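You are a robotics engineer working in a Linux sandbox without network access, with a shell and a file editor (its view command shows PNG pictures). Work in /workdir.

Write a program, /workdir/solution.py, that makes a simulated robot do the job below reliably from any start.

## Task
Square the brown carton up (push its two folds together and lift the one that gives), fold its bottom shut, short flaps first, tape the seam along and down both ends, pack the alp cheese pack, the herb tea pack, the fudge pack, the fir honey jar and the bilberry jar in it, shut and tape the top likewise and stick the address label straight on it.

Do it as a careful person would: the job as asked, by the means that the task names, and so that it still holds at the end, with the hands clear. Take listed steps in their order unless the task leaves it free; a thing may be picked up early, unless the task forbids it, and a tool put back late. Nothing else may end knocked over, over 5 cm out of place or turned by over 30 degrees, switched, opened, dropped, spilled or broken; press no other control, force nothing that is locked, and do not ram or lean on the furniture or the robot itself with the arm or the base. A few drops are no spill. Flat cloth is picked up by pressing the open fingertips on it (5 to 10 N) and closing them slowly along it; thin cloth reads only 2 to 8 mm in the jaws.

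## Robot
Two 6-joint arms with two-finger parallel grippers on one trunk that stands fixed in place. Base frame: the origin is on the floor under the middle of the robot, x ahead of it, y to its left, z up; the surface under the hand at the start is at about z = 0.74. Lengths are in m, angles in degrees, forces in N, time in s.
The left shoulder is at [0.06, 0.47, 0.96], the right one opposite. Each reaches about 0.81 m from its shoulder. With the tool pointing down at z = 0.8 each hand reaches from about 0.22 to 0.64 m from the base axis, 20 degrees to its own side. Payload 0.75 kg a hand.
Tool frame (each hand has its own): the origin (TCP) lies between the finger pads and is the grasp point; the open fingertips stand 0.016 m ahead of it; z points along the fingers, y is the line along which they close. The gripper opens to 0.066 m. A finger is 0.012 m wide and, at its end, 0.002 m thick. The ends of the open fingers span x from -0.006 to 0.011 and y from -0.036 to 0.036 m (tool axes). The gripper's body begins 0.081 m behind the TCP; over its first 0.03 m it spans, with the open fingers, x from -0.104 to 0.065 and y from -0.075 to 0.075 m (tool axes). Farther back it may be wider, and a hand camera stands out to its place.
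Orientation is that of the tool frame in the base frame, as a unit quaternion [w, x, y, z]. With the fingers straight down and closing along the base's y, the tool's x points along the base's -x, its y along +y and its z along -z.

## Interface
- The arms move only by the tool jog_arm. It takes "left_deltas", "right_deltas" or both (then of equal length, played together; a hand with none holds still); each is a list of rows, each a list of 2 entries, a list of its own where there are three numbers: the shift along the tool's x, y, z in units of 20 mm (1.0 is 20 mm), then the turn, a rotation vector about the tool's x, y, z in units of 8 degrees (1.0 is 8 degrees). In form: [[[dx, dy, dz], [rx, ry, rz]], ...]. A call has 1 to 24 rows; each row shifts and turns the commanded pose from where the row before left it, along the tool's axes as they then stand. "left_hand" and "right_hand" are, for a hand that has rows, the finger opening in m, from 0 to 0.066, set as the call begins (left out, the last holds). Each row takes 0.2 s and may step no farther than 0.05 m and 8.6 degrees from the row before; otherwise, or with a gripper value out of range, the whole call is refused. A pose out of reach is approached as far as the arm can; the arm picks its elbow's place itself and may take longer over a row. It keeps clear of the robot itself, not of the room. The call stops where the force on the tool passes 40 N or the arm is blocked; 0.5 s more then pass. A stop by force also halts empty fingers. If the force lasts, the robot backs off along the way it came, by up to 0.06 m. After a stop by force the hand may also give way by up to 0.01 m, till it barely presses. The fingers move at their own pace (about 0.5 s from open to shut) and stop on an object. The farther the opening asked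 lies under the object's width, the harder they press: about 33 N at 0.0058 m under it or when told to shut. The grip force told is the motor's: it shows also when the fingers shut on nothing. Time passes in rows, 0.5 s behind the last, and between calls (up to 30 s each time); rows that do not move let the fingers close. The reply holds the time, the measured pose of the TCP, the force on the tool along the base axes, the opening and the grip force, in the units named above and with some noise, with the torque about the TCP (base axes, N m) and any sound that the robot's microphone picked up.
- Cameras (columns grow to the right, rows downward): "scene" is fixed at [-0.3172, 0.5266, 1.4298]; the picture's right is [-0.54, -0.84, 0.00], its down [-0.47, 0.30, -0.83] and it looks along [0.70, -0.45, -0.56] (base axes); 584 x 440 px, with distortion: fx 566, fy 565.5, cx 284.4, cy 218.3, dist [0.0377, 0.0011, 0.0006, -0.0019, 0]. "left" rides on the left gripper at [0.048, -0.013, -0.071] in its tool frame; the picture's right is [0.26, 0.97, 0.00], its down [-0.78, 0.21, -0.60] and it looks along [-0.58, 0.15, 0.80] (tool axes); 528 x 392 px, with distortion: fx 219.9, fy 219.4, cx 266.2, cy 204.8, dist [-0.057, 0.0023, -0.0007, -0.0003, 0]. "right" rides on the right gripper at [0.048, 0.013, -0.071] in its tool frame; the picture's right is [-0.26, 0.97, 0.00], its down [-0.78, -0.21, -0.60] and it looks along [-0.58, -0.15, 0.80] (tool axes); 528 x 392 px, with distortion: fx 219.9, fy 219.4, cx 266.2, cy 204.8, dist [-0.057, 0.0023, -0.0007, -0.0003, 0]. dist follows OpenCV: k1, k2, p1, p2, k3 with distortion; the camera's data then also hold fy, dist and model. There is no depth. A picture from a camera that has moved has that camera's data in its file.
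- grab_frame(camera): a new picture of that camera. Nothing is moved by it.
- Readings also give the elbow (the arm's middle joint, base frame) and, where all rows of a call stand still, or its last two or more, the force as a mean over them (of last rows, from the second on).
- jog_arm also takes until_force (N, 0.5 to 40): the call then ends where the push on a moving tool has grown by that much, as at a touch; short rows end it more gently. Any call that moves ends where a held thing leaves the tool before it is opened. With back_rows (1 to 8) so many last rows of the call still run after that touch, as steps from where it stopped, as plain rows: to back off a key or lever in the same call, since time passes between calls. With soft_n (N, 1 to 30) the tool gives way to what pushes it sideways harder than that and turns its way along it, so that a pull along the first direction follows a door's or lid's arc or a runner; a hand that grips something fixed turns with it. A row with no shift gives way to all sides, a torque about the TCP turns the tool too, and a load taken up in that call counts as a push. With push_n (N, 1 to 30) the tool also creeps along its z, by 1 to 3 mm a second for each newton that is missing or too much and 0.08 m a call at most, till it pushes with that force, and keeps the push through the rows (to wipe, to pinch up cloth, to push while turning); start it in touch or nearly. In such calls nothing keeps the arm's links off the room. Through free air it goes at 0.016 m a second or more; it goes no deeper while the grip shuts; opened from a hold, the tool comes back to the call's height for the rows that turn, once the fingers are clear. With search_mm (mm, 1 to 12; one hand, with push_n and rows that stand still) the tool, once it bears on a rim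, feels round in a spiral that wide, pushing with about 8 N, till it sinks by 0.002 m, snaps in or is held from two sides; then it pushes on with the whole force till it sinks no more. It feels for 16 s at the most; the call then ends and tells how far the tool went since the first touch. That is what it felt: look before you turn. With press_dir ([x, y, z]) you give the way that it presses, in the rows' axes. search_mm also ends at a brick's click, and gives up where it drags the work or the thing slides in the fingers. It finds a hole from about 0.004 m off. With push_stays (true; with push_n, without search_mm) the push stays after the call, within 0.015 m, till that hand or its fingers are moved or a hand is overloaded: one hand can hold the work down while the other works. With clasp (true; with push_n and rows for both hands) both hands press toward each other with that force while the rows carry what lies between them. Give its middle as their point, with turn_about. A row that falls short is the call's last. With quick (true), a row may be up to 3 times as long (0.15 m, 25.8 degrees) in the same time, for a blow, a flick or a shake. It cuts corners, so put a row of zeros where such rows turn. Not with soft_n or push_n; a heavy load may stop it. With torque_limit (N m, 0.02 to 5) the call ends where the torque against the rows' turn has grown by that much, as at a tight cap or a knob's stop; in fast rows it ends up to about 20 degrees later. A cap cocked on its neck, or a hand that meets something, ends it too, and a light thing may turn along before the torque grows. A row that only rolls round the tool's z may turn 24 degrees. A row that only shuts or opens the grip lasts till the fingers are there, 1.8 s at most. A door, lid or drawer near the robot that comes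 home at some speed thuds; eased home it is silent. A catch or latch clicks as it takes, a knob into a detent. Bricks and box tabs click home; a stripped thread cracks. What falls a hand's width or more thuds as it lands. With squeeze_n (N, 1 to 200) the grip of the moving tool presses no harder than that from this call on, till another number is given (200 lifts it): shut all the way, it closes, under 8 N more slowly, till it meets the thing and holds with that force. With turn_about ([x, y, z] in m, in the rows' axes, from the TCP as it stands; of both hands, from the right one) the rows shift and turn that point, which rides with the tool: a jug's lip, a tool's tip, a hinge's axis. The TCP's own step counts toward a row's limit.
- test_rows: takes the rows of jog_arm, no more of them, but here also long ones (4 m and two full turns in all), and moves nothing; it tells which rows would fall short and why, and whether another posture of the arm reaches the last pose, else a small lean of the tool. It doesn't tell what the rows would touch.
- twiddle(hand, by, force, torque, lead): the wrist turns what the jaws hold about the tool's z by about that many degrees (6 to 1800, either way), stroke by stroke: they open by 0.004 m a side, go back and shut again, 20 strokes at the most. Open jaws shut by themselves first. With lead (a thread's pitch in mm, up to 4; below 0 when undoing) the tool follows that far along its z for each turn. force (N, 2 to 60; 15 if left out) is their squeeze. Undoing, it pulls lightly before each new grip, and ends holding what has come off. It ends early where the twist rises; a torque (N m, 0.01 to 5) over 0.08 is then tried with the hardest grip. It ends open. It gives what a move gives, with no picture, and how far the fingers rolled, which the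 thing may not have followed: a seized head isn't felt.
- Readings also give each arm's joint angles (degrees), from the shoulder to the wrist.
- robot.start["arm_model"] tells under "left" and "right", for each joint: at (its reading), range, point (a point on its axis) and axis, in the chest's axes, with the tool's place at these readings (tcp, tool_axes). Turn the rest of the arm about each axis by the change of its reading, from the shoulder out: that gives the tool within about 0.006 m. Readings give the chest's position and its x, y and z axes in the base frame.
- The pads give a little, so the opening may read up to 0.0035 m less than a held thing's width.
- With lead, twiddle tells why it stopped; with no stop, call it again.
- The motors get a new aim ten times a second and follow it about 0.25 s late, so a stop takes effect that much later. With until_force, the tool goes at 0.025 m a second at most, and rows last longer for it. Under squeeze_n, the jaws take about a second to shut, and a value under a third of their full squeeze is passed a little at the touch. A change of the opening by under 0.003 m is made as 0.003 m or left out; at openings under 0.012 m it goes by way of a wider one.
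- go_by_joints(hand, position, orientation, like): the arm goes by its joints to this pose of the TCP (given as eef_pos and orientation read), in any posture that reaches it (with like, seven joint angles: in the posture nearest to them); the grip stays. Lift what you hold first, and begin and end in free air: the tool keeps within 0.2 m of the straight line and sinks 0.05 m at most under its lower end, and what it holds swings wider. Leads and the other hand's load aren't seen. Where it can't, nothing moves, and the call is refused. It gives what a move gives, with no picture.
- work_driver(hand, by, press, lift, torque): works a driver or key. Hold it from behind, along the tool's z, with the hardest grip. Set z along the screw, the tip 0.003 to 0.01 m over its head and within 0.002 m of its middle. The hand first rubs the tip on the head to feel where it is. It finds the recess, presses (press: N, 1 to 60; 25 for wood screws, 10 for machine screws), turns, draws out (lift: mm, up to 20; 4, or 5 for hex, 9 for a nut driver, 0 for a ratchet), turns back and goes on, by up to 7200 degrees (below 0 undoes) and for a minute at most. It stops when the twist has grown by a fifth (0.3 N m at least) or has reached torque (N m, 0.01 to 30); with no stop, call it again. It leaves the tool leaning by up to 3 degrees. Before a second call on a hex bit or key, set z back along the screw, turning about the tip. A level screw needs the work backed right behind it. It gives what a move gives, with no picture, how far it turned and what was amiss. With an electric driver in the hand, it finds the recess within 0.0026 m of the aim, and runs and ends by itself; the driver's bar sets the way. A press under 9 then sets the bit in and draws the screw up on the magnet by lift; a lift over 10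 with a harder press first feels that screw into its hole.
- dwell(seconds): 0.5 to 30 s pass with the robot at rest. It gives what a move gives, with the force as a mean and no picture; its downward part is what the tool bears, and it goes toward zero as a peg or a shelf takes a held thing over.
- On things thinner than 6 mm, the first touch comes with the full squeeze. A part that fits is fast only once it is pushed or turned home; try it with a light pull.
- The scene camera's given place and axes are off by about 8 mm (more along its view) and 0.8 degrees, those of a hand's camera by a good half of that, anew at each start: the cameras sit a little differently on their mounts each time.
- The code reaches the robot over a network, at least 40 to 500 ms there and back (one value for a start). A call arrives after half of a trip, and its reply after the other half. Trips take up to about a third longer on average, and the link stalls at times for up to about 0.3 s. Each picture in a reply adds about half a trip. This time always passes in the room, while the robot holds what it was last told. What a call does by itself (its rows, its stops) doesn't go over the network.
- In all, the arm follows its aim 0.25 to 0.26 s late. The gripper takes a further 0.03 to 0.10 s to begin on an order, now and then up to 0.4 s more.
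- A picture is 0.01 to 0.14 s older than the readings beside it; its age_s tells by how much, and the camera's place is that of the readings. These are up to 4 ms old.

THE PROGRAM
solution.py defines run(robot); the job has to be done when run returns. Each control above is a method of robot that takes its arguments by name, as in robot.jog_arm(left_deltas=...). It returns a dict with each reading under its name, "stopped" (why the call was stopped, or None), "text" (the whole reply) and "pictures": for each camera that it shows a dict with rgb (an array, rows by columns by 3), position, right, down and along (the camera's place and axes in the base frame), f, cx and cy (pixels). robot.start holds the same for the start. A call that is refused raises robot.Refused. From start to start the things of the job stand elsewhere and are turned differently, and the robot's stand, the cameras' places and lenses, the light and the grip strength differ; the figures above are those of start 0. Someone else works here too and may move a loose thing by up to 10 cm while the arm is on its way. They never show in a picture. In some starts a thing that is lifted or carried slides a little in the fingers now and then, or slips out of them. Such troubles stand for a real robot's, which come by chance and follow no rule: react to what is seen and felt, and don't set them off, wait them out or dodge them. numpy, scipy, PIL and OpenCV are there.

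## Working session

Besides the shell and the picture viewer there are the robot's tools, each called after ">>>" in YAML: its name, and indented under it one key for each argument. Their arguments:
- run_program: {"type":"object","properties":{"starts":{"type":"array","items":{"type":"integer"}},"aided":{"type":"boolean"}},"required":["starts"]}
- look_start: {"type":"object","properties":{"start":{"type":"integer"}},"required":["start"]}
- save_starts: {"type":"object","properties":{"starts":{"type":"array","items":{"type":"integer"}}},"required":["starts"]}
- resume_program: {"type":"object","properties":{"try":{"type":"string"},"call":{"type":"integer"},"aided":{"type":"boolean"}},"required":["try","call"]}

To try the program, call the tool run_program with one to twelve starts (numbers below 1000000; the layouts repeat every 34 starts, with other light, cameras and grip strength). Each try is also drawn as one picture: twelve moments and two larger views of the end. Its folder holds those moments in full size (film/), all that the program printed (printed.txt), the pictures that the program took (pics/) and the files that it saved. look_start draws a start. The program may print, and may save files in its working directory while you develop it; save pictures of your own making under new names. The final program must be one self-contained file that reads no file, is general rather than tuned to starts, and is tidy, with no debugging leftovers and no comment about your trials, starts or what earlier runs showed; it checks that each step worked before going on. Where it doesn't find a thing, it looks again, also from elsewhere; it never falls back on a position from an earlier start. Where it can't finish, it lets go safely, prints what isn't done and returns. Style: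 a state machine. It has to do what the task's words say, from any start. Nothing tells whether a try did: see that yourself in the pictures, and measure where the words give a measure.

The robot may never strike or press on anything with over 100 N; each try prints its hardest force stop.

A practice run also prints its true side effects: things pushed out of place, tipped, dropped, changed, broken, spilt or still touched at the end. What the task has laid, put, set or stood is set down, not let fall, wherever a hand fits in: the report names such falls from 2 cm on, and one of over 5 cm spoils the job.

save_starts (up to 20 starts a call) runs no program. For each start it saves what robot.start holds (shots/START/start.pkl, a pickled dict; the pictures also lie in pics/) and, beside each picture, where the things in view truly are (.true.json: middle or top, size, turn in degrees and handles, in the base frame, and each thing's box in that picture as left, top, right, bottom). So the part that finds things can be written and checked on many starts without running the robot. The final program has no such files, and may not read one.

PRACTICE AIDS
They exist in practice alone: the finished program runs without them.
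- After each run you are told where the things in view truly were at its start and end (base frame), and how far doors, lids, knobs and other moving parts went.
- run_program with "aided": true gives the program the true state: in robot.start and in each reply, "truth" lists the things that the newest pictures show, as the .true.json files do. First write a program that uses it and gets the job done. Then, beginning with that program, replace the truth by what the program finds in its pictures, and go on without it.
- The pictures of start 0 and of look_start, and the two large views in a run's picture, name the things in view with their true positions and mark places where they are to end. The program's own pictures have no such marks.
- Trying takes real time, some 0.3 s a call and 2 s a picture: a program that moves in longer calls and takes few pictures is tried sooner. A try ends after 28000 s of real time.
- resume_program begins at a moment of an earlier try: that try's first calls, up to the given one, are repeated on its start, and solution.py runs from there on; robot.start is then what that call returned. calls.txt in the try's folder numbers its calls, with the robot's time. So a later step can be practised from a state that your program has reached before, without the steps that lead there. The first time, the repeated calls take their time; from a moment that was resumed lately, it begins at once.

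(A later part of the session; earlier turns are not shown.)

```bash
cd /workdir && cat src/p6_shut.py
```

```text
# ---------------------------------------------------------------- shutting and taping

FLAP_OPTIONS = list(itertools.product((0, -0.025, 0.025), (-0.1, 0.1, 0.35, 0.65), (-0.25, 0, 0.25, 0.5, 0.8), range(0, 360, 45)))
SHORT_DOWN = 85             # from this angle on a short flap lets the long ones pass over it
SHORT_LOW = 62              # from this one on it can be held down for them
LONG_OVER = 35              # from this angle on a long flap keeps the short ones down
LONG_DOWN = 45              # from this angle on the open hand comes down on both long flaps
SPRUNG = 52                 # where the long flaps spring back to
TOP_SWERVE = 0.008          # how far the roller is thrown aside as the push turns from the end to the top
SHUT = vec(89, SPRUNG, 89, SPRUNG), np.full(4, 90.0)        # the flaps before and after they are taped
TAPE_COURSE = {"far end": (np.linspace(vec(-END, 0, TOP - 0.016), vec(-END, 0, TOP - 0.036), 4), -X),
               "seam": (np.linspace(vec(-0.108, 0, TOP), vec(0.108, 0, TOP), 19), Z),
               "near end": (np.linspace(vec(END, 0, TOP - 0.016), vec(END, 0, TOP - 0.036), 4), X)}


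def fingertip_on(point, normal, axes):
    """The pose in which the shut fingertips just touch a board whose middle plane passes through a point."""
    return at_tip(point + (BOARD / 2 + np.abs(normal @ axes[:, :2]) @ (0.006, 0.002)) * normal, axes)


def long_stages(first, last):
    return [(angle, np.interp(angle, (-40, 0), (0.075, 0.055))) for angle in np.linspace(first - 4, last, 10)]


def push_side(stages):
    """1 where a flap is pushed from outside, -1 where it is pushed from inside."""
    return 1 if stages[-1][0] >= stages[0][0] else -1


def flap_dislike(along, out, aside, roll):
    return 4 * abs(along) + 0.5 * np.hypot(out, aside) + 0.3 * (roll % 90 > 0)


def wedge(across, aside, roll):
    """The open hand in the carton's frame, one fingertip on the far short flap, the other finger's back on the near one."""
    axes = axes_from(-Z - 0.58 * X + aside * Y, X - 0.58 * Z)
    return at_tip(vec(-0.051, across, HINGES[0] - 0.005) + OPEN / 2 * axes[:, 1], axes @ spin(Z, roll))


def gun_turns():
    """The poses in which the tape gun is turned before it is tilted. Tipped past upright, it would swing in the jaws."""
    return [pose((0.42, -0.33, 1.06), gun_grip((0, 0, yaw))[:3, :3]) for yaw in (-60, -118)]


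def stripe_contrast(view, frame, points, normal):
    """How much the hue differs from that on either side, at points on a face of the carton. NaN where they don't show."""
    across = vec(-0.042, -0.011, 0.011, 0.042) + vec(-0.008, 0, 0.008)[:, None]
    spots = carry(frame, points[:, None, None] + across[..., None] * Y)
    pixels, tones = view.pixels(within(view.frame(), spots)), view.tones()
    hues = np.stack([view.sample(tones[..., k], pixels) for k in (0, 1)], -1)
    facing = unit(view.frame()[:3, 3] - spots[:, 1, 1]) @ frame[:3, :3] @ normal > 0.3
    contrast = np.linalg.norm(hues[:, :, 1:3] - hues[:, :, ::3].mean(2, keepdims=True), axis=-1).min(2).max(1)
    return np.where(facing & (view.sample(view.open, pixels) > 0.9).all((1, 2)), contrast, np.nan)


class Shut(SetUp):
    """The steps that fold the flaps at the carton's upper end and tape them down."""

    swerve = 0.0            # how far beside the seam the roller is aimed, so that it runs on it

    def ways_to_push(self, arm, flap, stages):
        """The ranked ways for a hand to push a flap through stages: its angles, each with the radius that is pushed."""
        def way(*option):
            start, *hands = self.finger_way(arm, flap, stages, *option)
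            return [shifted(start, 0.04 * Z), *hands, shifted(hands[4], 0.05 * Z)]

        others = [block for k, block in enumerate(self.carton.panel_blocks[:8]) if k % 4 != flap]
        return self.ranked(arm, way, FLAP_OPTIONS, self.blocks(carton=False) + others, flap_dislike, gap=0)

    def push_flaps(self, pushes, force, hold, chosen=None):
        """Pushes two facing flaps at once, so that the pushes cancel, and holds them while their creases set.

        pushes holds the flap and its stages for each hand.
        """
        body = self.body

        def away(arm, stage):
            flap, stages = pushes[arm]
            return push_side(stages) * self.carton.normal(flap, stages[stage][0])

        chosen = chosen or self.choose_pair(*(self.ways_to_push(arm, *pushes[arm]) for arm in self.arms), (0, 0),
                                            lambda left, right: 25 * abs(left[0] - right[0]))
        ways = {arm: self.finger_way(arm, *pushes[arm], *option) for arm, option in chosen.items()}
        self.approach({arm: way.pop(0) for arm, way in ways.items()}, dict.fromkeys(ways, 0), dict.fromkeys(ways, 0.04 * Z),
                      self.confirm_carton)
        try:
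            body.move({arm: way[:-2] for arm, way in ways.items()}, step=0.01, rest=0)
            body.move({arm: way[-2:] for arm, way in ways.items()}, step=0.01, rest=hold,
                      push={arm: -force * away(arm, -1) for arm in ways})
        except Trouble:
            reached = min(np.linalg.norm((way - arm.where)[:, :3, 3], axis=1).argmin() for arm, way in ways.items())
            body.move({arm: way[reached::-1] for arm, way in ways.items()}, step=0.008, push=dict.fromkeys(ways, 0 * Z))
            raise
        say('held', true_box(), [((a.where - a.target)[:3, 3] * 1000).round() for a in self.arms])
        body.move({arm: way[-2:3:-1] for arm, way in ways.items()}, step=0.015, rest=0, push=dict.fromkeys(ways, 0 * Z))
        body.move({arm: shifted(arm.target, 0.05 * Z + 0.01 * away(arm, 4)) for arm in ways})

    def finger_way(self, arm, flap, stages, along, out, aside, roll):
        """The shut hand clear of a flap's edge, then behind the flap at each stage. It leans outward and toward its shoulder."""
        carton, side = self.carton, push_side(stages)
        outward, crease = carton.outward(flap), carton.outward(flap + 1)
        crease = crease * np.sign(crease @ (arm.shoulder - carton.frame[:3, 3]))

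        def axes(angle):
            lean = out * np.interp(angle, (90, 140), (1, 0.6)) * outward + aside * np.interp(angle, (20, 95), (1, flap % 2)) * crease
            return axes_from(-Z - lean, carton.outward(roll / 90))

        hands = [fingertip_on(carton.on_flap(flap, angle, radius, along), side * carton.normal(flap, angle), axes(angle))
                 for angle, radius in stages]
        first = stages[0][0]
        return [shifted(hands[0], 0.015 * side * carton.normal(flap, first) + 0.022 * max(-side * sin(first), 0) * outward), *hands]

    def push_short_flaps(self, deepest):
        stages = [(angle, np.interp(angle, (-20, 10, 90, 115), (0.075, 0.06, 0.06, 0.042)))
                  for angle in np.linspace(min(self.carton.upper[::2]) - 6, deepest, 10)]
        self.push_flaps({self.left: (0, stages), self.right: (2, stages)}, 2, 22)
        self.carton.upper[::2], self.carton.shear = 0.56 * deepest, 90
        self.measure_flaps(0, 2)

    def fold_short_flaps(self):
        """Folds them in far past level, since they spring back by two fifths. The goods limit that at the top."""
        self.measure_flaps(0, 2)
        for deepest, enough in ((137, SHORT_LOW), (141, SHORT_LOW)) if self.upright else ((155, 90), (158, 100), (158, SHORT_DOWN)):
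            if min(self.carton.upper[::2]) < enough:
                self.push_short_flaps(deepest)
        if min(self.carton.upper[::2]) < SHORT_LOW:
            raise Trouble("the short flaps don't stay down")

    def tuck(self):
        """Holds both short flaps down with the open left hand while the right one brings a long flap over them."""
        body, left, right = self.body, self.left, self.right
        frame, stages = self.carton.frame, long_stages(self.carton.upper[1], 84)

        def way(*option):
            return [shifted(frame @ wedge(*option), up * Z) for up in [0.07] + [0] * (len(stages) + 1)]

        blocks = self.blocks(carton=False) + [replace(self.carton, upper=self.carton.upper - 15).panel_blocks[k] for k in (0, 3, 7)]
        blocks += [replace(self.carton, upper=np.full(4, angle)).panel_blocks[5] for angle in (30, 50, 70)]
        wedges = self.ranked(left, way, itertools.product((-0.033, -0.024), (-0.1, 0.05, 0.2, 0.35), ROLLS), blocks, gap=OPEN)
        chosen = self.choose_pair(wedges, self.ways_to_push(right, 1, stages), (OPEN, 0))
        self.approach({left: way(*chosen[left])[1]}, {left: OPEN}, {left: 0.07 * Z}, self.confirm_carton, 0.008)
        body.stay(left, rows=2, push={left: -3 * Z})
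        self.carton.upper[::2] = 95
        self.push_flaps({right: (1, stages)}, 2, 10, {right: chosen[right]})
        body.move({left: shifted(left.target, 0.08 * Z)}, step=0.012, push={left: 0 * Z})
        self.carton.upper[:3] = 87, 48, 87
        self.measure_flaps(1, 3)
        if self.carton.upper[1] < LONG_OVER:
            raise Trouble("the long flap does not stay over the short ones", then="fold_short_flaps")

    def push_long_flaps(self):
        """Folds both at once. Where one is ahead, the empty carton would give way, so that hand only backs its wall."""
        least, flaps = min(self.carton.upper[1::2]), {self.left: 3, self.right: 1}
        folded = [flap for flap in (1, 3) if self.upright or self.carton.upper[flap] < least + 12]
        self.push_flaps({arm: (flap, long_stages(least, 91) if flap in folded else [(0, -0.012)] * 10)
                         for arm, flap in flaps.items()}, 7 if len(folded) == 2 else 2, 12)
        self.carton.upper[folded] = SPRUNG

    def fold_long_flaps(self):
        self.measure_flaps(1, 3)
        if max(self.carton.upper[1::2]) < LONG_OVER:
            if self.upright:
                self.tuck()
            elif self.attempt:
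                self.push_short_flaps(158)
        for _ in range(3):
            if min(self.carton.upper[1::2]) < LONG_DOWN:
                self.push_long_flaps()
                self.measure_flaps(1, 3)
            if max(self.carton.upper[1::2]) < LONG_OVER:
                break
        if min(self.carton.upper[1::2]) < LONG_DOWN:
            raise Trouble("the long flaps don't stay down")
        self.carton.upper[::2] = 89

    def hold_gun(self, held):
        """Notes how the tape gun sits in the right hand, or that it has left it."""
        self.held = held
        self.right.hold(*() if held is None else (held, GUN_BALLS, GUN_WEIGHT, 96))
        self.right.push_point = FINGERTIP * Z if held is None else carry(held, ROLLER)

    def lose_gun(self):
        """Notes that the tape gun has slipped out of the hand, to be sought below it."""
        frame = self.right.where @ self.held
        self.gun.place, self.gun.slipped = vec(*frame[:2, 3], azimuth(frame[:3, 0])), True
        self.loose.append(self.gun)
        self.hold_gun(None)

    def gun_arc(self):
        """The hand's way up from the lying tape gun, round its nose while that still rests on the table."""
        arc = [shifted(gun_grip(self.gun.place), ahead * heading(self.gun.place[2]) + up * Z)
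               for ahead, up in ((0, 0), (0.003, 0.03), (0.02, 0.09), (0.05, 0.15), (0.05, 0.25))]
        return arc[:2] + [self.right.drawn_in(hand) for hand in arc[2:]]

    def fetch_gun(self):
        """Lifts the tape gun in a light grip, so that it swings nose down, and then grips it hard."""
        if self.held is None:
            self.find_gun()
            if not self.in_reach(self.gun):
                self.shift_gun(self.gun_place())
            self.take_gun(180)
            self.loose.remove(self.gun)
            self.hold_gun(gun_in_hand())
            self.body.move({self.right: self.gun_arc()[1:-1]}, step=0.015, rest=0, squeeze_n=14)
        self.body.move({self.right: self.gun_arc()[-1]}, step=0.015, rest=5)
        self.body.move({self.right: gun_turns()}, step=0.02, rest=0, squeeze_n=200)

    def return_gun(self):
        if self.held is None:
            return
        if self.upright:
            foot = footprints([self.carton.frame])
            homes = [(cost + crowding(foot, gun_room(gun))[0], gun.place) for gun, cost in self.homes() if self.in_reach(gun)]
            self.gun.place = min(homes + [(1.5, self.gun.place)], key=lambda home: home[0])[1]
        right, arc = self.right, self.gun_arc()
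        self.travel({right: gun_turns()[-1]})
        self.body.move({right: [gun_turns()[0], arc[-1]]}, step=0.02, rest=0)
        self.body.move({right: arc[-2::-1]}, step=0.01, rest=3)
        self.hold_gun(None)
        self.loose.append(self.gun)
        self.leave_gun()

    def check_tape(self):
        """Looks at the seam and at both ends. Tape that is missing or broken is laid afresh."""
        views = self.inspect(0.02, (1, 6, 1, 6), SHUT)
        frame = self.carton.frame
        for arm, flap in (self.left, 0), (self.right, 2):
            outward = self.carton.outward(flap)
            views += self.look(frame[:3, 3] + END * outward + 0.035 * Z, 0.21,
                               {arm: azimuth(outward) - vec(48, 35, 20, 0)}, elevations=(28, 38))[:1]
        for name, (points, normal) in TAPE_COURSE.items():
            contrast = np.fmax.reduce([stripe_contrast(view, frame, points, normal) for view in views])
            say(name, (contrast * 100).round())
            if np.mean(contrast < 0.06) > 0.1:
                raise Trouble(f"there is not enough tape on the {name}", then="place_for_taping")
        return "peel_label" if self.upright else None

    def roller(self, along, up, tilt):
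        """The right hand's pose for a stage of the roller."""
        aside = self.swerve - wrist_flex(tilt)
        return self.carton.frame @ shifted(roller_at(along, up, tilt), aside * Y) @ np.linalg.inv(self.held)

    def sight_gun(self):
        """Sees the tape gun and the carton together, so that the roller comes down right on the seam."""
        point, seam = carry(self.carton.frame, (-0.14, 0, 0.08)), azimuth(self.carton.frame[:3, 0])
        views = self.look(point, 0.3, {self.left: seam - vec(90, 75, 60)}, elevations=(40, 50, 60))
        views += self.look(point, 0.3, {self.left: seam - vec(20, 0, -15)}, elevations=(40, 50, 60))[:1]
        self.find_carton(views, 0.006, 3, 1, (1, 4, 1, 4), SHUT if self.attempt else ())

        def held(values):
            return nudge(values[3:]) @ gun_in_hand(values[0], (values[1], 0, values[2]))

        fits = [fit(views, lambda values: placed(self.right.where @ held(values), GUN), "anything",
                    np.r_[GUN_DROOP + more, np.zeros(8)], (6, 0.012, 0.006, 0.002, 0.002, 0.002, 1, 1, 1), 0.03,
                    hiders=self.hiders(self.gun), creases=True) for more in (0, -9, 9, 18)]
        result = max(fits, key=lambda found: found.support)
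        say('gun', result.values, round(result.support, 2), result.marks, true_gun(self))
        if result.support < 0.5:
            raise Trouble("the tape gun does not show in the hand", then="return_gun" if self.attempt else None)
        self.hold_gun(held(result.values))

    def sweep(self, stages):
        """The balls that the right arm fills as the roller goes through some stages."""
        centres, radii = self.right.balls(self.right.joints([self.roller(*stage) for stage in stages])[0])
        return centres.reshape(1, -1, 3), np.tile(radii, len(stages))

    def press_down(self, hands, gap, force, other):
        """The left hand comes down on the carton's top in the easiest of some poses, given in the carton's frame."""
        left, frame = self.left, self.carton.frame
        goal = frame @ self.choose(left, lambda hand: [shifted(frame @ hand, 0.06 * Z), frame @ hand], zip(hands),
                                   self.blocks(carton=False), gap=gap, other=other)[0]
        self.approach({left: shifted(goal, 0.008 * Z)}, {left: gap}, {left: 0.06 * Z}, step=0.01)
        self.body.move({left: shifted(goal, 0.003 * Z)}, rows=4, rest=2, push={left: -force * Z})

    def lift_left(self):
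        left = self.left
        self.body.move({left: shifted(left.where, 0.02 * Z) @ pose(-0.04 * Z)}, step=0.01, push={left: 0 * Z})

    def roll(self, stages, force, step=0.006, rest=1):
        """Leads the roller through stages (along, up, tilt), pushing along and up with the two forces given.

        Tells how far along and up it has got.
        """
        right, axes = self.right, self.carton.frame[:3, :3]
        self.body.move({right: [self.roller(*stage) for stage in stages]}, step=step, turn=3, rest=rest,
                       push={right: axes @ (force[0], 0, force[1])})
        along, aside, up = within(self.carton.frame, carry(right.where, right.push_point))
        self.swerve = np.clip(self.swerve - 0.5 * (aside + wrist_flex(stages[-1][2])), -0.015, 0.015)
        say(np.round(stages[-1], 3), self.body.reply.get('heard') or '', self.snap('scene') and true_gun(self))
        return along, up - TOP

    def round_edge(self, stages, force, passed):
        """Moves the pressed roller on by small steps till it rolls round an edge. Tells whether that was felt."""
        return any(passed(*self.roll([stage], force, rest=0)) for stage in stages)

    def tape(self):
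        """Holds the long flaps down and draws the tape up the far end, along the seam and down the near end."""
        if self.held is None:
            return "fetch_gun"
        self.swerve = 0.0
        self.travel({self.right: self.roller(-WALL - 0.04, -0.02, 0)})
        self.sight_gun()
        if self.taping_costs([self.carton.frame])[0] > 1.2:
            raise Trouble("the carton has got out of the tape gun's reach", then="return_gun")
        self.press_down([at_tip(vec(0.08, 0, TOP), axes_from(-Z - lean * X, Y) @ spin(Z, roll))
                         for lean in (0.55, 0.4) for roll in ROLLS], OPEN, 8, self.sweep([(-0.045, ROLLER_RADIUS, 8)]))
        try:
            self.lay_tape()
        except Trouble:
            self.tear_off()
            raise
        self.lift_left()

    def tear_off(self):
        """Takes the tape gun up and away while the left hand still holds the carton, which cuts the tape."""
        right = self.right
        outward = unit((carry(right.where, right.push_point) - self.carton.frame[:3, 3]) * (1, 1, 0))
        self.body.move({right: [right.drawn_in(shifted(right.where, 0.015 * outward + up * Z)) for up in (0.015, 0.07, 0.13)]},
                       step=0.012, push={right: 0 * Z})

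    def lay_tape(self):
        body, right, wall, top = self.body, self.right, WALL, ROLLER_RADIUS
        self.roll([(-wall - 0.012, -LEG - 0.004, -3)], (0, 0), 0.012)
        body.trim(right, tolerance=0.003)
        self.roll([(-wall, -LEG + 0.012, -3)], (6, 0), 0.003, 2)
        pressed, _ = self.roll([(-wall, -0.008, 0)], (6, 0))
        if not self.round_edge([(-wall + 1.5 * max(up - 0.008, 0), up, 0) for up in np.arange(-0.002, 0.03, 0.0025)], (6, 0),
                               lambda along, _: along > pressed + 0.01):
            raise Trouble("the roller does not get round the carton's edge")
        self.carton.upper[:] = 90
        self.swerve -= TOP_SWERVE
        self.roll([(-0.075, top, 6)], (0, -8), 0.012)
        self.roll([(-0.04, top, 8)], (0, -8))
        self.lift_left()
        self.press_down([at_tip(vec(0, -0.066, TOP), leaning(lean, toward) @ spin(Z, roll))
                         for lean, toward in ((42, -65), (48, -75)) for roll in ROLLS], 0, 5,
                        self.sweep([(-0.04, top, 8), (0.02, top, 20), (0.07, top, 32)]))
        for along, tilt in (0.02, 20), (0.07, 34):
            self.roll([(along, top, tilt)], (0, -8))
        _, level = self.roll([(0.115, top, 54)], (0, -8))
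        self.round_edge([(along, top, 58) for along in np.arange(0.12, 0.156, 0.004)], (0, -7.5), lambda _, up: up < level - 0.008)
        for up in -0.012, -0.025, -0.04, -LEG:
            self.roll([(wall, up, 63)], (-4.5, 0), 0.005)
        self.roll([(wall + 0.012, -LEG, 63)], (0, 0), 0.004, 0)
        self.roll([(wall + 0.03, -0.04, 52), (wall + 0.04, -0.01, 40)], (0, 0), 0.008)
        self.roll([(wall + 0.035, 0.02, 32), (wall + 0.02, 0.05, 25), (wall - 0.01, 0.08, 20)], (0, 0), 0.012)
```

```bash
cd /workdir && cat src/p4_cell.py src/p9_job.py
```

```text
# ---------------------------------------------------------------- the workplace

# Joint angles from which either hand's camera looks over its half of the table.
SURVEY = vec((90, 14, 128, -104, 63, -80), (81, -3, 118, -69, 50, -117), (73, 2, 128, -50, 52, 11),
             (70, 0, 114, -16, 56, 21), (15, 0, 106, 6, 97, 0), (11, 2, 107, -22, 80, -89),
             (25, 38, 62, 15, 105, -79), (38, 29, 54, 31, 87, 115), (14, 25, 84, 57, 78, 101),
             (8, 25, 107, 83, 65, 94), (0, 19, 83, 33, 86, 72))
UNSEEN = [Block.spanning((-1, -1, 0), (1, 1, 0.85)), Block.spanning((0.57, -0.35, 0), (1, 0.35, 0.95)),
          Block.spanning((0.63, -0.35, 0), (1, 0.35, 1.07))]
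RESTING = vec(15, -15, 110, 0, 85, 15)


class Cell:
    """The robot and what it knows about the things on its table."""

    def __init__(self, robot):
        self.robot = robot
        self.body = Body(robot)
        self.left, self.right = self.arms = self.body.arms
        self.cameras = {name: Camera(name, arm) for name, arm in
                        (("left", self.left), ("right", self.right), ("scene", None))}
        self.fields = {arm: View(self.cameras[arm.name], robot.start["pictures"][arm.name], [arm], [OPEN]) for arm in self.arms}
        self.goods, self.gun, self.label = goods(), tape_gun(), address_label()
        self.loose = []             # the things that stand on the table
        self.fixed = UNSEEN
        self.edge = self.flat = self.carton = None
        self.attempt = 0            # how often the step in hand has failed
        self.held = None            # the tape gun's frame in that of the right hand, while that holds it

    def blocks(self, *but, carton=True):
        """What the arms have to keep clear of."""
        things = [block for thing in self.loose if thing not in but for block in thing.blocks]
        if carton and self.carton:
            things += self.carton.blocks
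        elif carton and self.flat is not None:
            things.append(Block.spanning((-0.142, -0.205, 0), (0.142, 0.205, 0.013), on_table(*self.flat)))
        return self.fixed + things

    def hiders(self, sought=None):
        """What may stand between a camera and a thing, or else the carton."""
        shapes = [placed(thing.frame, cuboid(thing.low, thing.high) if thing is self.label else thing.shape)
                  for thing in self.loose if thing is not sought]
        if self.held is not None and sought is not self.gun:
            shapes.append(placed(self.right.where @ self.held, GUN))
        if sought and self.carton:
            shapes.append(self.carton.shape)
        return np.concatenate(shapes) if shapes else ()

    def travel(self, goals, gaps=None):
        self.body.travel(goals, self.blocks(), gaps)

    def snap(self, *names):
        gaps = [self.body.opening(arm) for arm in self.arms]
        return [View(self.cameras[name], self.robot.grab_frame(camera=name)["pictures"][name], self.arms, gaps)
                for name in names]

    def rate(self, arm, ways, blocks, gap=None, touching=True, other=None):
        """For ways (lists of tool poses): a cost that grows as reach or room run short, and their joint angles."""
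        ways = np.asarray(ways)
        q, margins = arm.joints(ways.reshape(-1, 4, 4))
        q, margins = q.reshape(len(ways), -1, 6), margins.reshape(len(ways), -1).min(1)
        swing = np.abs(np.diff(q, axis=1, prepend=q[:, :1])).max((1, 2))
        fine = (margins > 0) & (swing < 60)
        room = np.full(len(ways), -1.0)
        if fine.any():
            room[fine] = arm.clearance(q[fine].reshape(-1, 6), blocks, other, gap, touching).reshape(fine.sum(), -1).min(1)
        costs = np.maximum(1 - margins / 12, 0) ** 2 + 2 * np.maximum(1 - room / 0.016, 0) ** 2
        for posture in arm.shunned:
            costs += 2 * np.maximum(1 - np.linalg.norm((q - posture) * JOINT_LEVER, axis=-1).min(1) / 0.08, 0)
        return np.where(fine & (room > -0.004), costs, np.inf), q

    def ranked(self, arm, way, options, blocks, dislike=lambda *option: 0, **conditions):
        """The options for which the arm can follow way(*option), the easiest first: cost, option, joint angles."""
        options = list(options)
        rated = zip(*self.rate(arm, [way(*option) for option in options], blocks, **conditions), options) if options else []
        ways = [(cost + dislike(*option) + 0.3 * np.linalg.norm((q[0] - arm.aim) * JOINT_LEVER), option, q)
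                for cost, q, option in rated if np.isfinite(cost)]
        ways = sorted((entry for entry in ways if np.isfinite(entry[0])), key=lambda entry: entry[0])
        if not ways:
            raise NoWay(f"the {arm.name} arm has no way to get there")
        return ways

    def choose(self, *arguments, **conditions):
        return self.ranked(*arguments, **conditions)[0][1]

    def choose_pair(self, lefts, rights, gaps, dislike=lambda left, right: 0):
        """Of the ranked options of both arms, the easiest two with which they keep clear of each other."""
        pairs = sorted(((a[0] + b[0] + dislike(a[1], b[1]), a, b) for a in lefts[:150] for b in rights[:300]),
                       key=lambda pair: pair[0])
        best, least = None, np.inf
        for cost, left, right in pairs[:4000]:
            if cost > least:
                break
            apart = self.left.apart(left[2], self.right.balls(right[2], gaps[1]), gaps[0]).min()
            cost += 3 * max(1 - apart / 0.03, 0) ** 2
            if apart > 0.005 and cost < least:
                best, least = {self.left: left[1], self.right: right[1]}, cost
        if not best:
            raise Trouble("the hands would be in each other's way")
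        say(best.values(), round(least, 2))
        return best

    def vantage(self, arm, point, distance, azimuths, elevations=(40, 50, 60), other=None, sights=()):
        """A tool pose from which the hand's camera sees a point, and as many further sights as it can."""
        field = self.fields[arm]

        def way(toward, elevation, roll, farther, nod):
            ray = -cos(elevation) * heading(toward) - sin(elevation) * Z
            sight = axes_from(vec(-nod, -0.26 * nod * arm.mirror, 0.97), Y)
            axes = axes_from(ray, heading(toward + 90)) @ spin(Z, roll) @ sight.T
            return [pose(point - distance * farther * ray - axes @ field.mount[:3, 3], axes)]

        def dislike(*option):
            shown = field.shows(within(way(*option)[0] @ field.mount, np.vstack([point, *sights])))
            return option[3] / 2 + 4 * np.mean(~shown)

        options = itertools.product(azimuths, elevations, range(0, 360, 45), (1, 1.2), (0.25, 0.42) if len(sights) else (0.25,))
        return way(*self.choose(arm, way, options, self.blocks(), dislike, gap=OPEN, touching=False, other=other))[0]

    def look(self, point, distance, azimuths, **options):
        """Pictures of a point from the scene camera and from the hands given, each from one of its azimuths."""
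        goals, other = {}, None
        for arm in self.arms:
            if arm not in azimuths:
                other = arm.balls(arm.aim)
        for arm, choices in azimuths.items():
            goals[arm] = self.vantage(arm, point, distance, choices, other=other, **options)
            other = arm.balls(arm.joints(goals[arm])[0], OPEN)
        self.travel(goals, {arm: OPEN for arm in goals})
        return self.snap(*(arm.name for arm in goals), "scene")

    def look_round(self, point, distance=0.33, **options):
        """Pictures of a point from either side. After trouble they are taken from elsewhere."""
        sides = vec(*((60, 80, 100, 120, 140), (110, 125, 140), (50, 65, 80, 95), (70, 90, 110, 130))[self.attempt])
        return self.look(point, distance + 0.012 * self.attempt,
                         {arm: -arm.mirror * sides for arm in self.arms if not len(arm.load)}, **options)

    def free_cells(self, thing, blocks, margin):
        """Where on the table a thing may be. The tape gun's place is that of its nose, which may lie close to anything."""
        free = GRID[..., 0] > self.edge
        for block in blocks * (thing is not self.gun):
            free &= block.distance(GRID + (TABLE + 0.007) * Z) > margin
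        return free

    def survey(self):
        """Looks over the whole table, learns the errors of arms and cameras, and finds everything."""
        views = []
        for k, q in enumerate(SURVEY + (0, 1, -1, 2)[self.attempt] * vec(4, 0, 0, 0, 0, 20)):
            self.travel({arm: q for arm in self.arms}, {arm: OPEN for arm in self.arms})
            views += self.snap("left", "right", *["scene"] * (k % 3 == 1))
        for camera in self.cameras.values():
            balance(camera, views)
        *guess, score = spot(views, "card", "card", FLAT, range(-50, 51, 5), 0.03)
        result = calibrate(views, list(self.cameras.values()), guess)
        if score < 0.3 or result.support < 0.4:
            raise Trouble("the flat carton was not found")
        for arm in self.arms:
            arm.aim = arm.read + arm.offsets
        self.flat, self.edge = result.values[:3], table_edge(views)
        leaflet = leaflet_block(views, self.flat[0] + 0.1)
        self.loose = []
        for thing in self.goods[::-1] + [self.gun, self.label]:
            free = self.free_cells(thing, [leaflet] + self.blocks()[len(self.fixed):], 0.012)
            side = np.sign(GRID[..., 1] - self.flat[1]) == (-1 if thing is self.gun or thing is self.label else 1)
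            if not (thing.find(views, free & side) or thing.find(views, free)):
                raise Trouble(f"the {thing.name} was not found")
            self.loose.append(thing)
        self.fixed = [leaflet]

    def find_lying(self):
        """Finds the carton as it lies on one of its walls, flat or opened by any angle."""
        centre = self.carton.frame[:3, 3] if self.carton else on_table(*self.flat)[:3, 3]
        views, best = self.look_round(centre, 0.36), 0.5
        for shear in ([self.carton.shear] if self.carton else []) + [0, 6, 20, 45, 70]:
            if shear:
                guess = Carton(lying((*centre[:2], self.flat[2]), shear), shear).sought(views)
                carton, result = guess.found(views, self.hiders(), 0.015, 6, 8, 1)
                carton, result = carton.found(views, self.hiders(), 0.008, 3, 4, 1)
                carton, flat = carton if carton.shear > 8 else None, flat_of(carton)
            else:
                *guess, _ = spot(views, "card", "card", FLAT, self.flat[2] + np.arange(-40, 41, 5), 0.03, near(centre, 0.25))
                result = fit(views, lambda values: placed(on_table(*values), FLAT), "card", guess, (0.02, 0.02, 5), 0.025,
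                             hiders=self.hiders())
                carton, flat = None, result.values
                say('flat', flat, round(result.support, 2))
            if result.support > best:
                best, self.carton, self.flat = result.support, carton, flat
            if best > 0.75:
                break
        if best == 0.5:
            raise Trouble("the carton was not found")

    def find_carton(self, views, shift=0.015, turn=6, shear=3, flaps=3, uppers=()):
        """Brings what is known of the opened carton up to date, given how far it may be off and how its flaps may stand."""
        guesses = [replace(self.carton, upper=upper) for upper in uppers] or [self.carton]
        fits = [guess.found(views, self.hiders(), shift, turn, shear, flaps) for guess in guesses]
        for wide in True, False:
            carton, result = max(fits, key=lambda pair: pair[1].support)
            if result.support < 0.75:
                fits.append((self.carton.sought(views) if wide else carton).found(views, self.hiders(), 0.015, 6, shear, flaps))
        carton, result = max(fits, key=lambda pair: pair[1].support)
        if result.support < 0.52:
            raise Trouble("the carton does not show where it should be")
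        self.carton = carton

    def likeliest(self, guesses):
        """Of some named guesses at how the carton stands, the one that a fresh look bears out best."""
        views = self.look_round(vec(*self.carton.frame[:2, 3], TABLE + 0.1), 0.4)
        fits = [(name, *guess.sought(views).found(views, self.hiders(), 0.015, 6, 8, 5)) for name, guess in guesses]
        name, carton, result = max(fits, key=lambda entry: entry[2].support)
        if result.support < 0.55:
            raise Trouble("the carton does not stand or lie in a way that can be worked with")
        return name, carton

    def inspect(self, shift=0.012, flaps=6, uppers=()):
        """Looks at the standing carton from both sides."""
        views = self.look_round(self.carton.frame[:3, 3] + 0.04 * Z, sights=self.carton.rims)
        self.find_carton(views, shift, 400 * shift, 4, flaps, uppers)
        return views

    def measure_flaps(self, *flaps):
        """Looks at the standing carton and seeks some of its flaps, which may have come to rest at any angle."""
        views = self.inspect(0.02, (5, 8, 5, 8))
        for flap in flaps:
            self.carton.upper[flap] = self.carton.flap_angle(views, flap, np.arange(-64, 75 if flap % 2 else 110, 3))
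        say('flaps', self.carton.upper)
        self.find_carton(views, 0.005, 2, 2, (0, 8, 0, 8))

    def confirm(self, name, shape, colour, thing=None):
        """Checks, from where the hands are, that a thing still is where it was seen."""
        result = fit(self.snap("left", "right", "scene"), lambda values: placed(pose((*values, 0)), shape), colour,
                     (0, 0), (0.003, 0.003), 0.012, hiders=self.hiders(thing))
        say('confirm', name, result.values, round(result.support, 2), result.marks)
        if result.marks > 20 and result.support < 0.3 - 0.08 * self.attempt:
            raise Trouble(f"the {name} has been moved")

    def look_at(self, thing, arm, distance, twice=False):
        """Pictures of a thing from steeply above, and if wanted from one side as well."""
        centre = thing.block.frame[:3, 3]
        toward = azimuth(arm.shoulder - centre)
        views = self.look(centre, distance, {arm: toward + vec(-40, 0, 40)}, elevations=(65, 80))
        if twice:
            with suppress(NoWay):
                views += self.look(centre, distance, {arm: toward + vec(-100, 100)})[:1]
        return views

    def cells_round(self, thing, radius):
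        """Where a thing may be, near the place at which it was last seen."""
        blocks = self.blocks(thing, carton=False) + (self.carton.blocks[:1] if self.carton else [])
        return self.free_cells(thing, blocks, 0) & near(thing.place, radius)

    def find_thing(self, thing, arm, distance=0.22):
        """Takes a close look at a thing, and wider ones if it doesn't show plainly where it was."""
        def shows(views, radius, least):
            return thing.find(views, self.cells_round(thing, radius), self.hiders(thing), least)

        def shows_closely():
            return shows(self.look_at(thing, arm, distance)[:1], 0.02, 0.95)

        if shows_closely():
            return
        views, last = [], thing.place
        for radius, farther, least in (0.14, 1.5, 0.8), (0.3 + 0.1 * self.attempt, 1.7, 0.55):
            views += self.look_at(thing, arm, distance * farther, twice=True)
            if shows(views, radius, least):
                if np.linalg.norm((thing.place - last)[:2]) > 0.02:
                    shows_closely()
                return
        raise Trouble(f"the {thing.name} was not found")

    def lies_toppled(self, jar):
        """Looks whether a jar lies on its side."""
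        views = self.look_at(jar, self.left, 0.33, twice=True)
        return (jar.find_toppled(views, self.cells_round(jar, 0.14 + 0.04 * self.attempt), self.hiders(jar))
                and jar.find_toppled(views + self.look_at(jar, self.left, 0.22)[:1], self.cells_round(jar, 0.03), self.hiders(jar)))

    def confirm_carton(self):
        self.confirm("carton", self.carton.shape if self.carton else placed(on_table(*self.flat), FLAT), "card")

    def confirm_thing(self, thing):
        self.confirm(thing.name, placed(thing.frame, thing.shape), thing.outline, thing)

    def approach(self, goals, gaps, backs, check=None, step=0.015):
        """Travels to points short of the goals by the given shifts, makes a last check, then goes straight in."""
        def short_of(arm):
            poses = [shifted(goals[arm], share * backs[arm]) for share in (1, 0.75, 0.5)]
            return next((hand for hand in poses if arm.joints(hand)[1] > -2), poses[0])

        self.travel({arm: short_of(arm) for arm in goals}, gaps)
        if check:
            check()
        self.body.trim(*goals, tolerance=0.003)
        self.body.move({arm: [shifted(goal, short * unit(backs[arm])) for short in (0.012, 0.006, 0.002, 0)]
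                        for arm, goal in goals.items()}, step=step)


# ---------------------------------------------------------------- the state machine

# Each state is a method, which may name the state to go on with. Otherwise the next one in this table follows.
STATES = {
    "survey": "find the things on the table",
    "gather": "bring the goods within easy reach",
    "make_room": "make room for squaring",
    "square": "square the carton up",
    "true_up": "make its walls stay square",
    "stand_up": "stand it on end",
    "fold_short_flaps": "fold the short flaps",
    "fold_long_flaps": "fold the long flaps",
    "place_for_taping": "place the carton for taping",
    "fetch_gun": "take up the tape gun",
    "tape": "tape the seam",
    "return_gun": "put the tape gun back",
    "check_tape": "check the tape",
    "turn_over": "turn the carton over",
    "align": "place it for packing",
    "splay": "open its top",
    "pick": "take up the goods",
    "put": "pack the goods",
    "peel_label": "peel the label off",
    "stick_label": "stick the label on",
    "press_label": "press the label down",
    "tidy_gun": "leave the tape gun where it belongs",
    "rest": "take the hands clear",
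}
# After trouble a state is tried again, but after these the carton has to be sought first.
RECOVERIES = {"square": "make_room", "stand_up": "find_fallen", "turn_over": "find_turned",
              "fold_short_flaps": "bring_back", "fold_long_flaps": "bring_back"}
TRIES = 4
SLIPS = 20                  # so many things may slip out of the hands before that counts against the tries


class Job(Label):
    def __init__(self, robot):
        super().__init__(robot)
        self.state = self.task = "survey"
        self.failures, self.slips = Counter(), 0

    def step(self):
        """Runs one state. After trouble the hands withdraw, and the robot looks afresh and tries again."""
        order = [*STATES, "done"]
        stage = self.state, self.upright, self.packed
        self.task, self.attempt = self.state if self.state in STATES else self.task, self.failures[stage]
        try:
            self.state = getattr(self, self.state)() or order[order.index(self.state) + 1]
        except (Trouble, self.robot.Refused) as trouble:
            print(f"While trying to {STATES[self.task]}: {trouble}.")
            say('TROUBLE', [(f.name, f.lineno) for f in traceback.extract_tb(trouble.__traceback__)][1:4])
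            slipped = self.withdraw()
            self.slips += slipped
            self.failures[stage] += not slipped or self.slips > SLIPS
            if self.failures[stage] >= TRIES:
                self.state = "give_up"
            else:
                self.state = getattr(trouble, "then", None) or RECOVERIES.get(self.state, self.state)

    def withdraw(self):
        """Lets go of all that the hands aren't meant to hold and backs them off. Tells whether a load has left them."""
        body, loads = self.body, sum(len(arm.load) for arm in self.arms)
        with suppress(Trouble, self.robot.Refused):
            body.move({arm: arm.where for arm in self.arms}, rows=2, rest=3, push=dict.fromkeys(self.arms, 0 * Z))
        if self.taken and not self.holds_thing():
            self.lose_thing()
        if self.held is not None and not self.holds_gun():
            self.lose_gun()
        for arm in self.arms:
            if not len(arm.load) and arm.gap <= 0.02 and body.opening(arm) > 0.0005:
                with suppress(Trouble, self.robot.Refused):
                    body.grip(arm, min(body.opening(arm) + 0.015, OPEN))
        goals = {arm: self.way_out(arm) for arm in self.arms}
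        for arms in self.arms, [self.left], [self.right]:
            with suppress(Trouble, self.robot.Refused):
                body.move({arm: goals[arm] for arm in arms}, step=0.012)
        return sum(len(arm.load) for arm in self.arms) < loads

    def way_out(self, arm):
        """A pose a little back and up for a hand that is close to something."""
        close = arm.clearance(arm.aim, self.blocks())[0] < 0.05
        poses = [shifted(arm.target, up * Z) @ pose(-back * Z) for back, up in ((0.04, 0.04), (0, 0.05), (0.04, 0))]
        return next((hand for hand in poses if close and arm.joints(hand)[1] > -2), arm.target)

    def rest(self):
        self.travel({arm: RESTING for arm in self.arms}, {arm: OPEN for arm in self.arms if not len(arm.load)})

    def give_up(self):
        """Puts down what the hands hold, takes them clear and tells what is left."""
        for needed, action in ((self.taken, self.put_aside), (self.held is not None, self.return_gun),
                               (self.pinch, self.return_label), (True, self.rest)):
            if needed:
                with suppress(Trouble, self.robot.Refused):
                    action()
        end = "top" if self.upright else "bottom"
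        print(f"Giving up at the carton's {end}, with {self.packed} of {len(self.goods)} goods packed. "
              f"Not done: {STATES[self.task]}, and all that follows it.")
        return "done"


def run(robot):
    job = Job(robot)
    while job.state != "done":
        job.step()
```

```bash
cd /workdir && sed -n 150,250p runs/095_start121/calls.txt | cut -c1-200; ls runs/095_start121/pics | grep png | tail -60 | tr '\n' ' '; cat tools/st.sh; cat tools/res.py; cat exp/j.py; cat tmp/tl.py
```

```text
150 256.8 s jog_arm
151 257.8 s jog_arm
152 260.0 s jog_arm
153 261.4 s jog_arm
154 264.7 s jog_arm
155 264.7 s grab_frame
156 264.9 s grab_frame
157 265.0 s grab_frame
158 270.0 s jog_arm
159 270.1 s grab_frame
160 270.2 s grab_frame
161 270.3 s grab_frame
162 271.4 s jog_arm
163 272.4 s jog_arm
164 274.1 s jog_arm
165 276.5 s jog_arm
166 281.9 s jog_arm
167 283.5 s jog_arm
168 285.1 s jog_arm
169 288.7 s jog_arm
170 288.8 s grab_frame
171 288.9 s grab_frame
172 289.0 s grab_frame
173 292.7 s jog_arm
174 292.8 s grab_frame
175 292.9 s grab_frame
176 293.0 s grab_frame
177 300.6 s jog_arm
178 301.9 s jog_arm
179 302.0 s grab_frame
180 302.1 s grab_frame
181 302.2 s grab_frame
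182 304.1 s jog_arm
183 307.9 s jog_arm
184 311.7 s jog_arm
185 313.3 s jog_arm
186 314.6 s jog_arm
187 318.3 s jog_arm
188 318.4 s grab_frame
189 318.5 s grab_frame
190 318.6 s grab_frame
191 320.9 s jog_arm
192 320.9 s grab_frame
193 321.0 s grab_frame
194 321.2 s grab_frame
195 326.3 s jog_arm
196 326.4 s grab_frame
197 326.5 s grab_frame
198 332.3 s jog_arm
199 335.2 s jog_arm
200 335.3 s grab_frame
201 335.4 s grab_frame
202 335.5 s grab_frame
203 338.3 s jog_arm
204 340.1 s jog_arm
205 343.4 s jog_arm
206 345.3 s jog_arm
207 346.9 s jog_arm
208 347.9 s jog_arm
209 348.9 s jog_arm
210 349.8 s jog_arm
211 351.9 s jog_arm
212 353.5 s jog_arm
213 355.0 s jog_arm
214 356.0 s jog_arm
215 357.0 s jog_arm
216 359.2 s jog_arm
217 360.2 s jog_arm
218 361.8 s jog_arm
219 364.1 s jog_arm
220 365.1 s jog_arm
221 366.1 s jog_arm
222 368.1 s jog_arm
223 372.4 s jog_arm
224 375.2 s jog_arm
225 379.4 s jog_arm
226 379.5 s grab_frame
227 379.6 s grab_frame
228 382.5 s jog_arm
229 382.5 s grab_frame
230 382.6 s grab_frame
231 385.3 s jog_arm
232 387.4 s jog_arm
233 388.4 s jog_arm
234 389.4 s jog_arm
235 392.8 s jog_arm
236 393.8 s jog_arm
237 395.0 s jog_arm
238 395.9 s jog_arm
239 399.1 s jog_arm
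240 400.1 s jog_arm
241 401.0 s jog_arm
242 402.0 s jog_arm
243 405.2 s jog_arm
244 406.2 s jog_arm
245 407.2 s jog_arm
246 408.1 s jog_arm
247 411.3 s jog_arm
248 412.3 s jog_arm
249 413.3 s jog_arm
250 414.3 s jog_arm
055_scene.png 058_left.png 059_right.png 060_scene.png 069_right.png 070_scene.png 072_left.png 073_right.png 074_scene.png 089_left.png 090_right.png 091_scene.png 093_left.png 094_right.png 095_scene.png 135_left.png 136_right.png 137_scene.png 142_left.png 143_right.png 144_scene.png 156_left.png 157_right.png 158_scene.png 160_left.png 161_right.png 162_scene.png 165_left.png 166_right.png 167_scene.png 178_left.png 179_right.png 180_scene.png 182_left.png 183_right.png 184_scene.png 194_left.png 195_right.png 196_scene.png 198_left.png 199_right.png 200_scene.png 203_left.png 204_right.png 205_scene.png 213_left.png 214_right.png 215_scene.png 217_left.png 218_right.png 219_scene.png 221_right.png 222_scene.png 225_left.png 226_right.png 227_scene.png 253_left.png 254_scene.png 256_left.png 257_scene.png #!/bin/bash
# st.sh RUN_startN: the states with their first calls, and troubles
grep -E '^\[[0-9]+ [0-9]+s\] [a-z_]+$|^While' /workdir/runs/$1/printed.txt | sed -E 's/^\[([0-9]+) [0-9]+s\] /\1 /; s/^While[^:]*: (.{0,50}).*/<<\1>>/' | tr '\n' ';'; echo
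"""res.py RUN_startN:call[:until[:state]] ... : builds a solution.py that resumes whichever of these moments it is started from"""
import sys,pickle,os
rows=[]
for a in sys.argv[1:]:
    p=a.split(':')+['','']; L=pickle.load(open(f'/workdir/runs/{p[0]}/log.pkl','rb')); e=[e for e in L if e['n']<=int(p[1])][-1]
    assert os.path.exists(f'/workdir/runs/{p[0]}/snap_{p[1]}.pkl'),a
    rows.append((list(map(float,e['left']['pos']))+list(map(float,e['right']['pos']))+[e['t']/1000],p[0],int(p[1]),p[2] or 'done',p[3] or None))
extra=open('/workdir/exp/x.py').read() if os.environ.get('X') else 'fix=None\n'
open('/workdir/exp/r.py','w').write(extra+f'''def main(robot):
    s=robot.start; here=np.r_[s['left_eef_pos'],s['right_eef_pos'],s['time']/1000]
    _,run,call,until,state=min({rows!r},key=lambda r:np.linalg.norm(here-r[0]))
    print('RESUME',run,call); drive(robot,(run,call),until=until,state=state,fix=fix)
''')
os.system('bash /workdir/tools/mk.sh r')
def main(robot): drive(robot)
import sys,cv2,numpy as np,glob
run=sys.argv[1]; cols=int(sys.argv[2]); sc=float(sys.argv[3]); ims=[]
for n in sys.argv[4:]:
    f=glob.glob(f'/workdir/runs/{run}/pics/{int(n):03d}_*.png')[0]
    im=cv2.resize(cv2.imread(f),(int(528*sc),int(392*sc)),interpolation=cv2.INTER_AREA); cv2.putText(im,n,(4,16),0,0.55,(0,255,255),2); ims.append(im)
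ims+=[ims[0]*0]*(-len(ims)%cols)
cv2.imwrite('/workdir/tmp/m.png',np.vstack([np.hstack(ims[i:i+cols]) for i in range(0,len(ims),cols)]))
```

View /workdir/runs/095_start121/film.png

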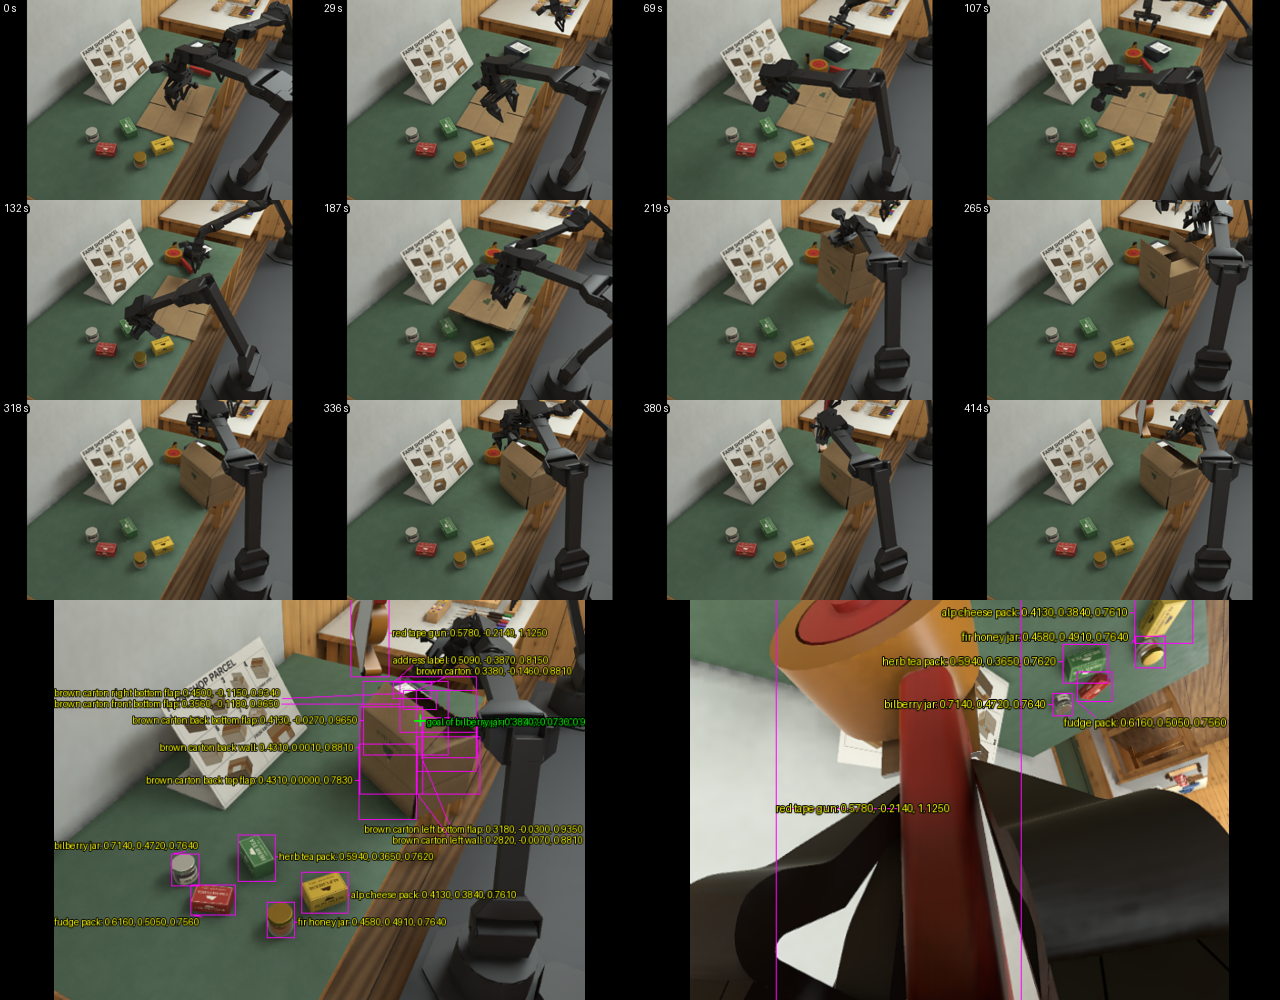

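```bash
cd /workdir && python3 tmp/tl.py 095_start121 4 0.72 55 58 59 60 69 70 73 74 221 222 226 227 253 254 256 257
```

```text
(no output)
```

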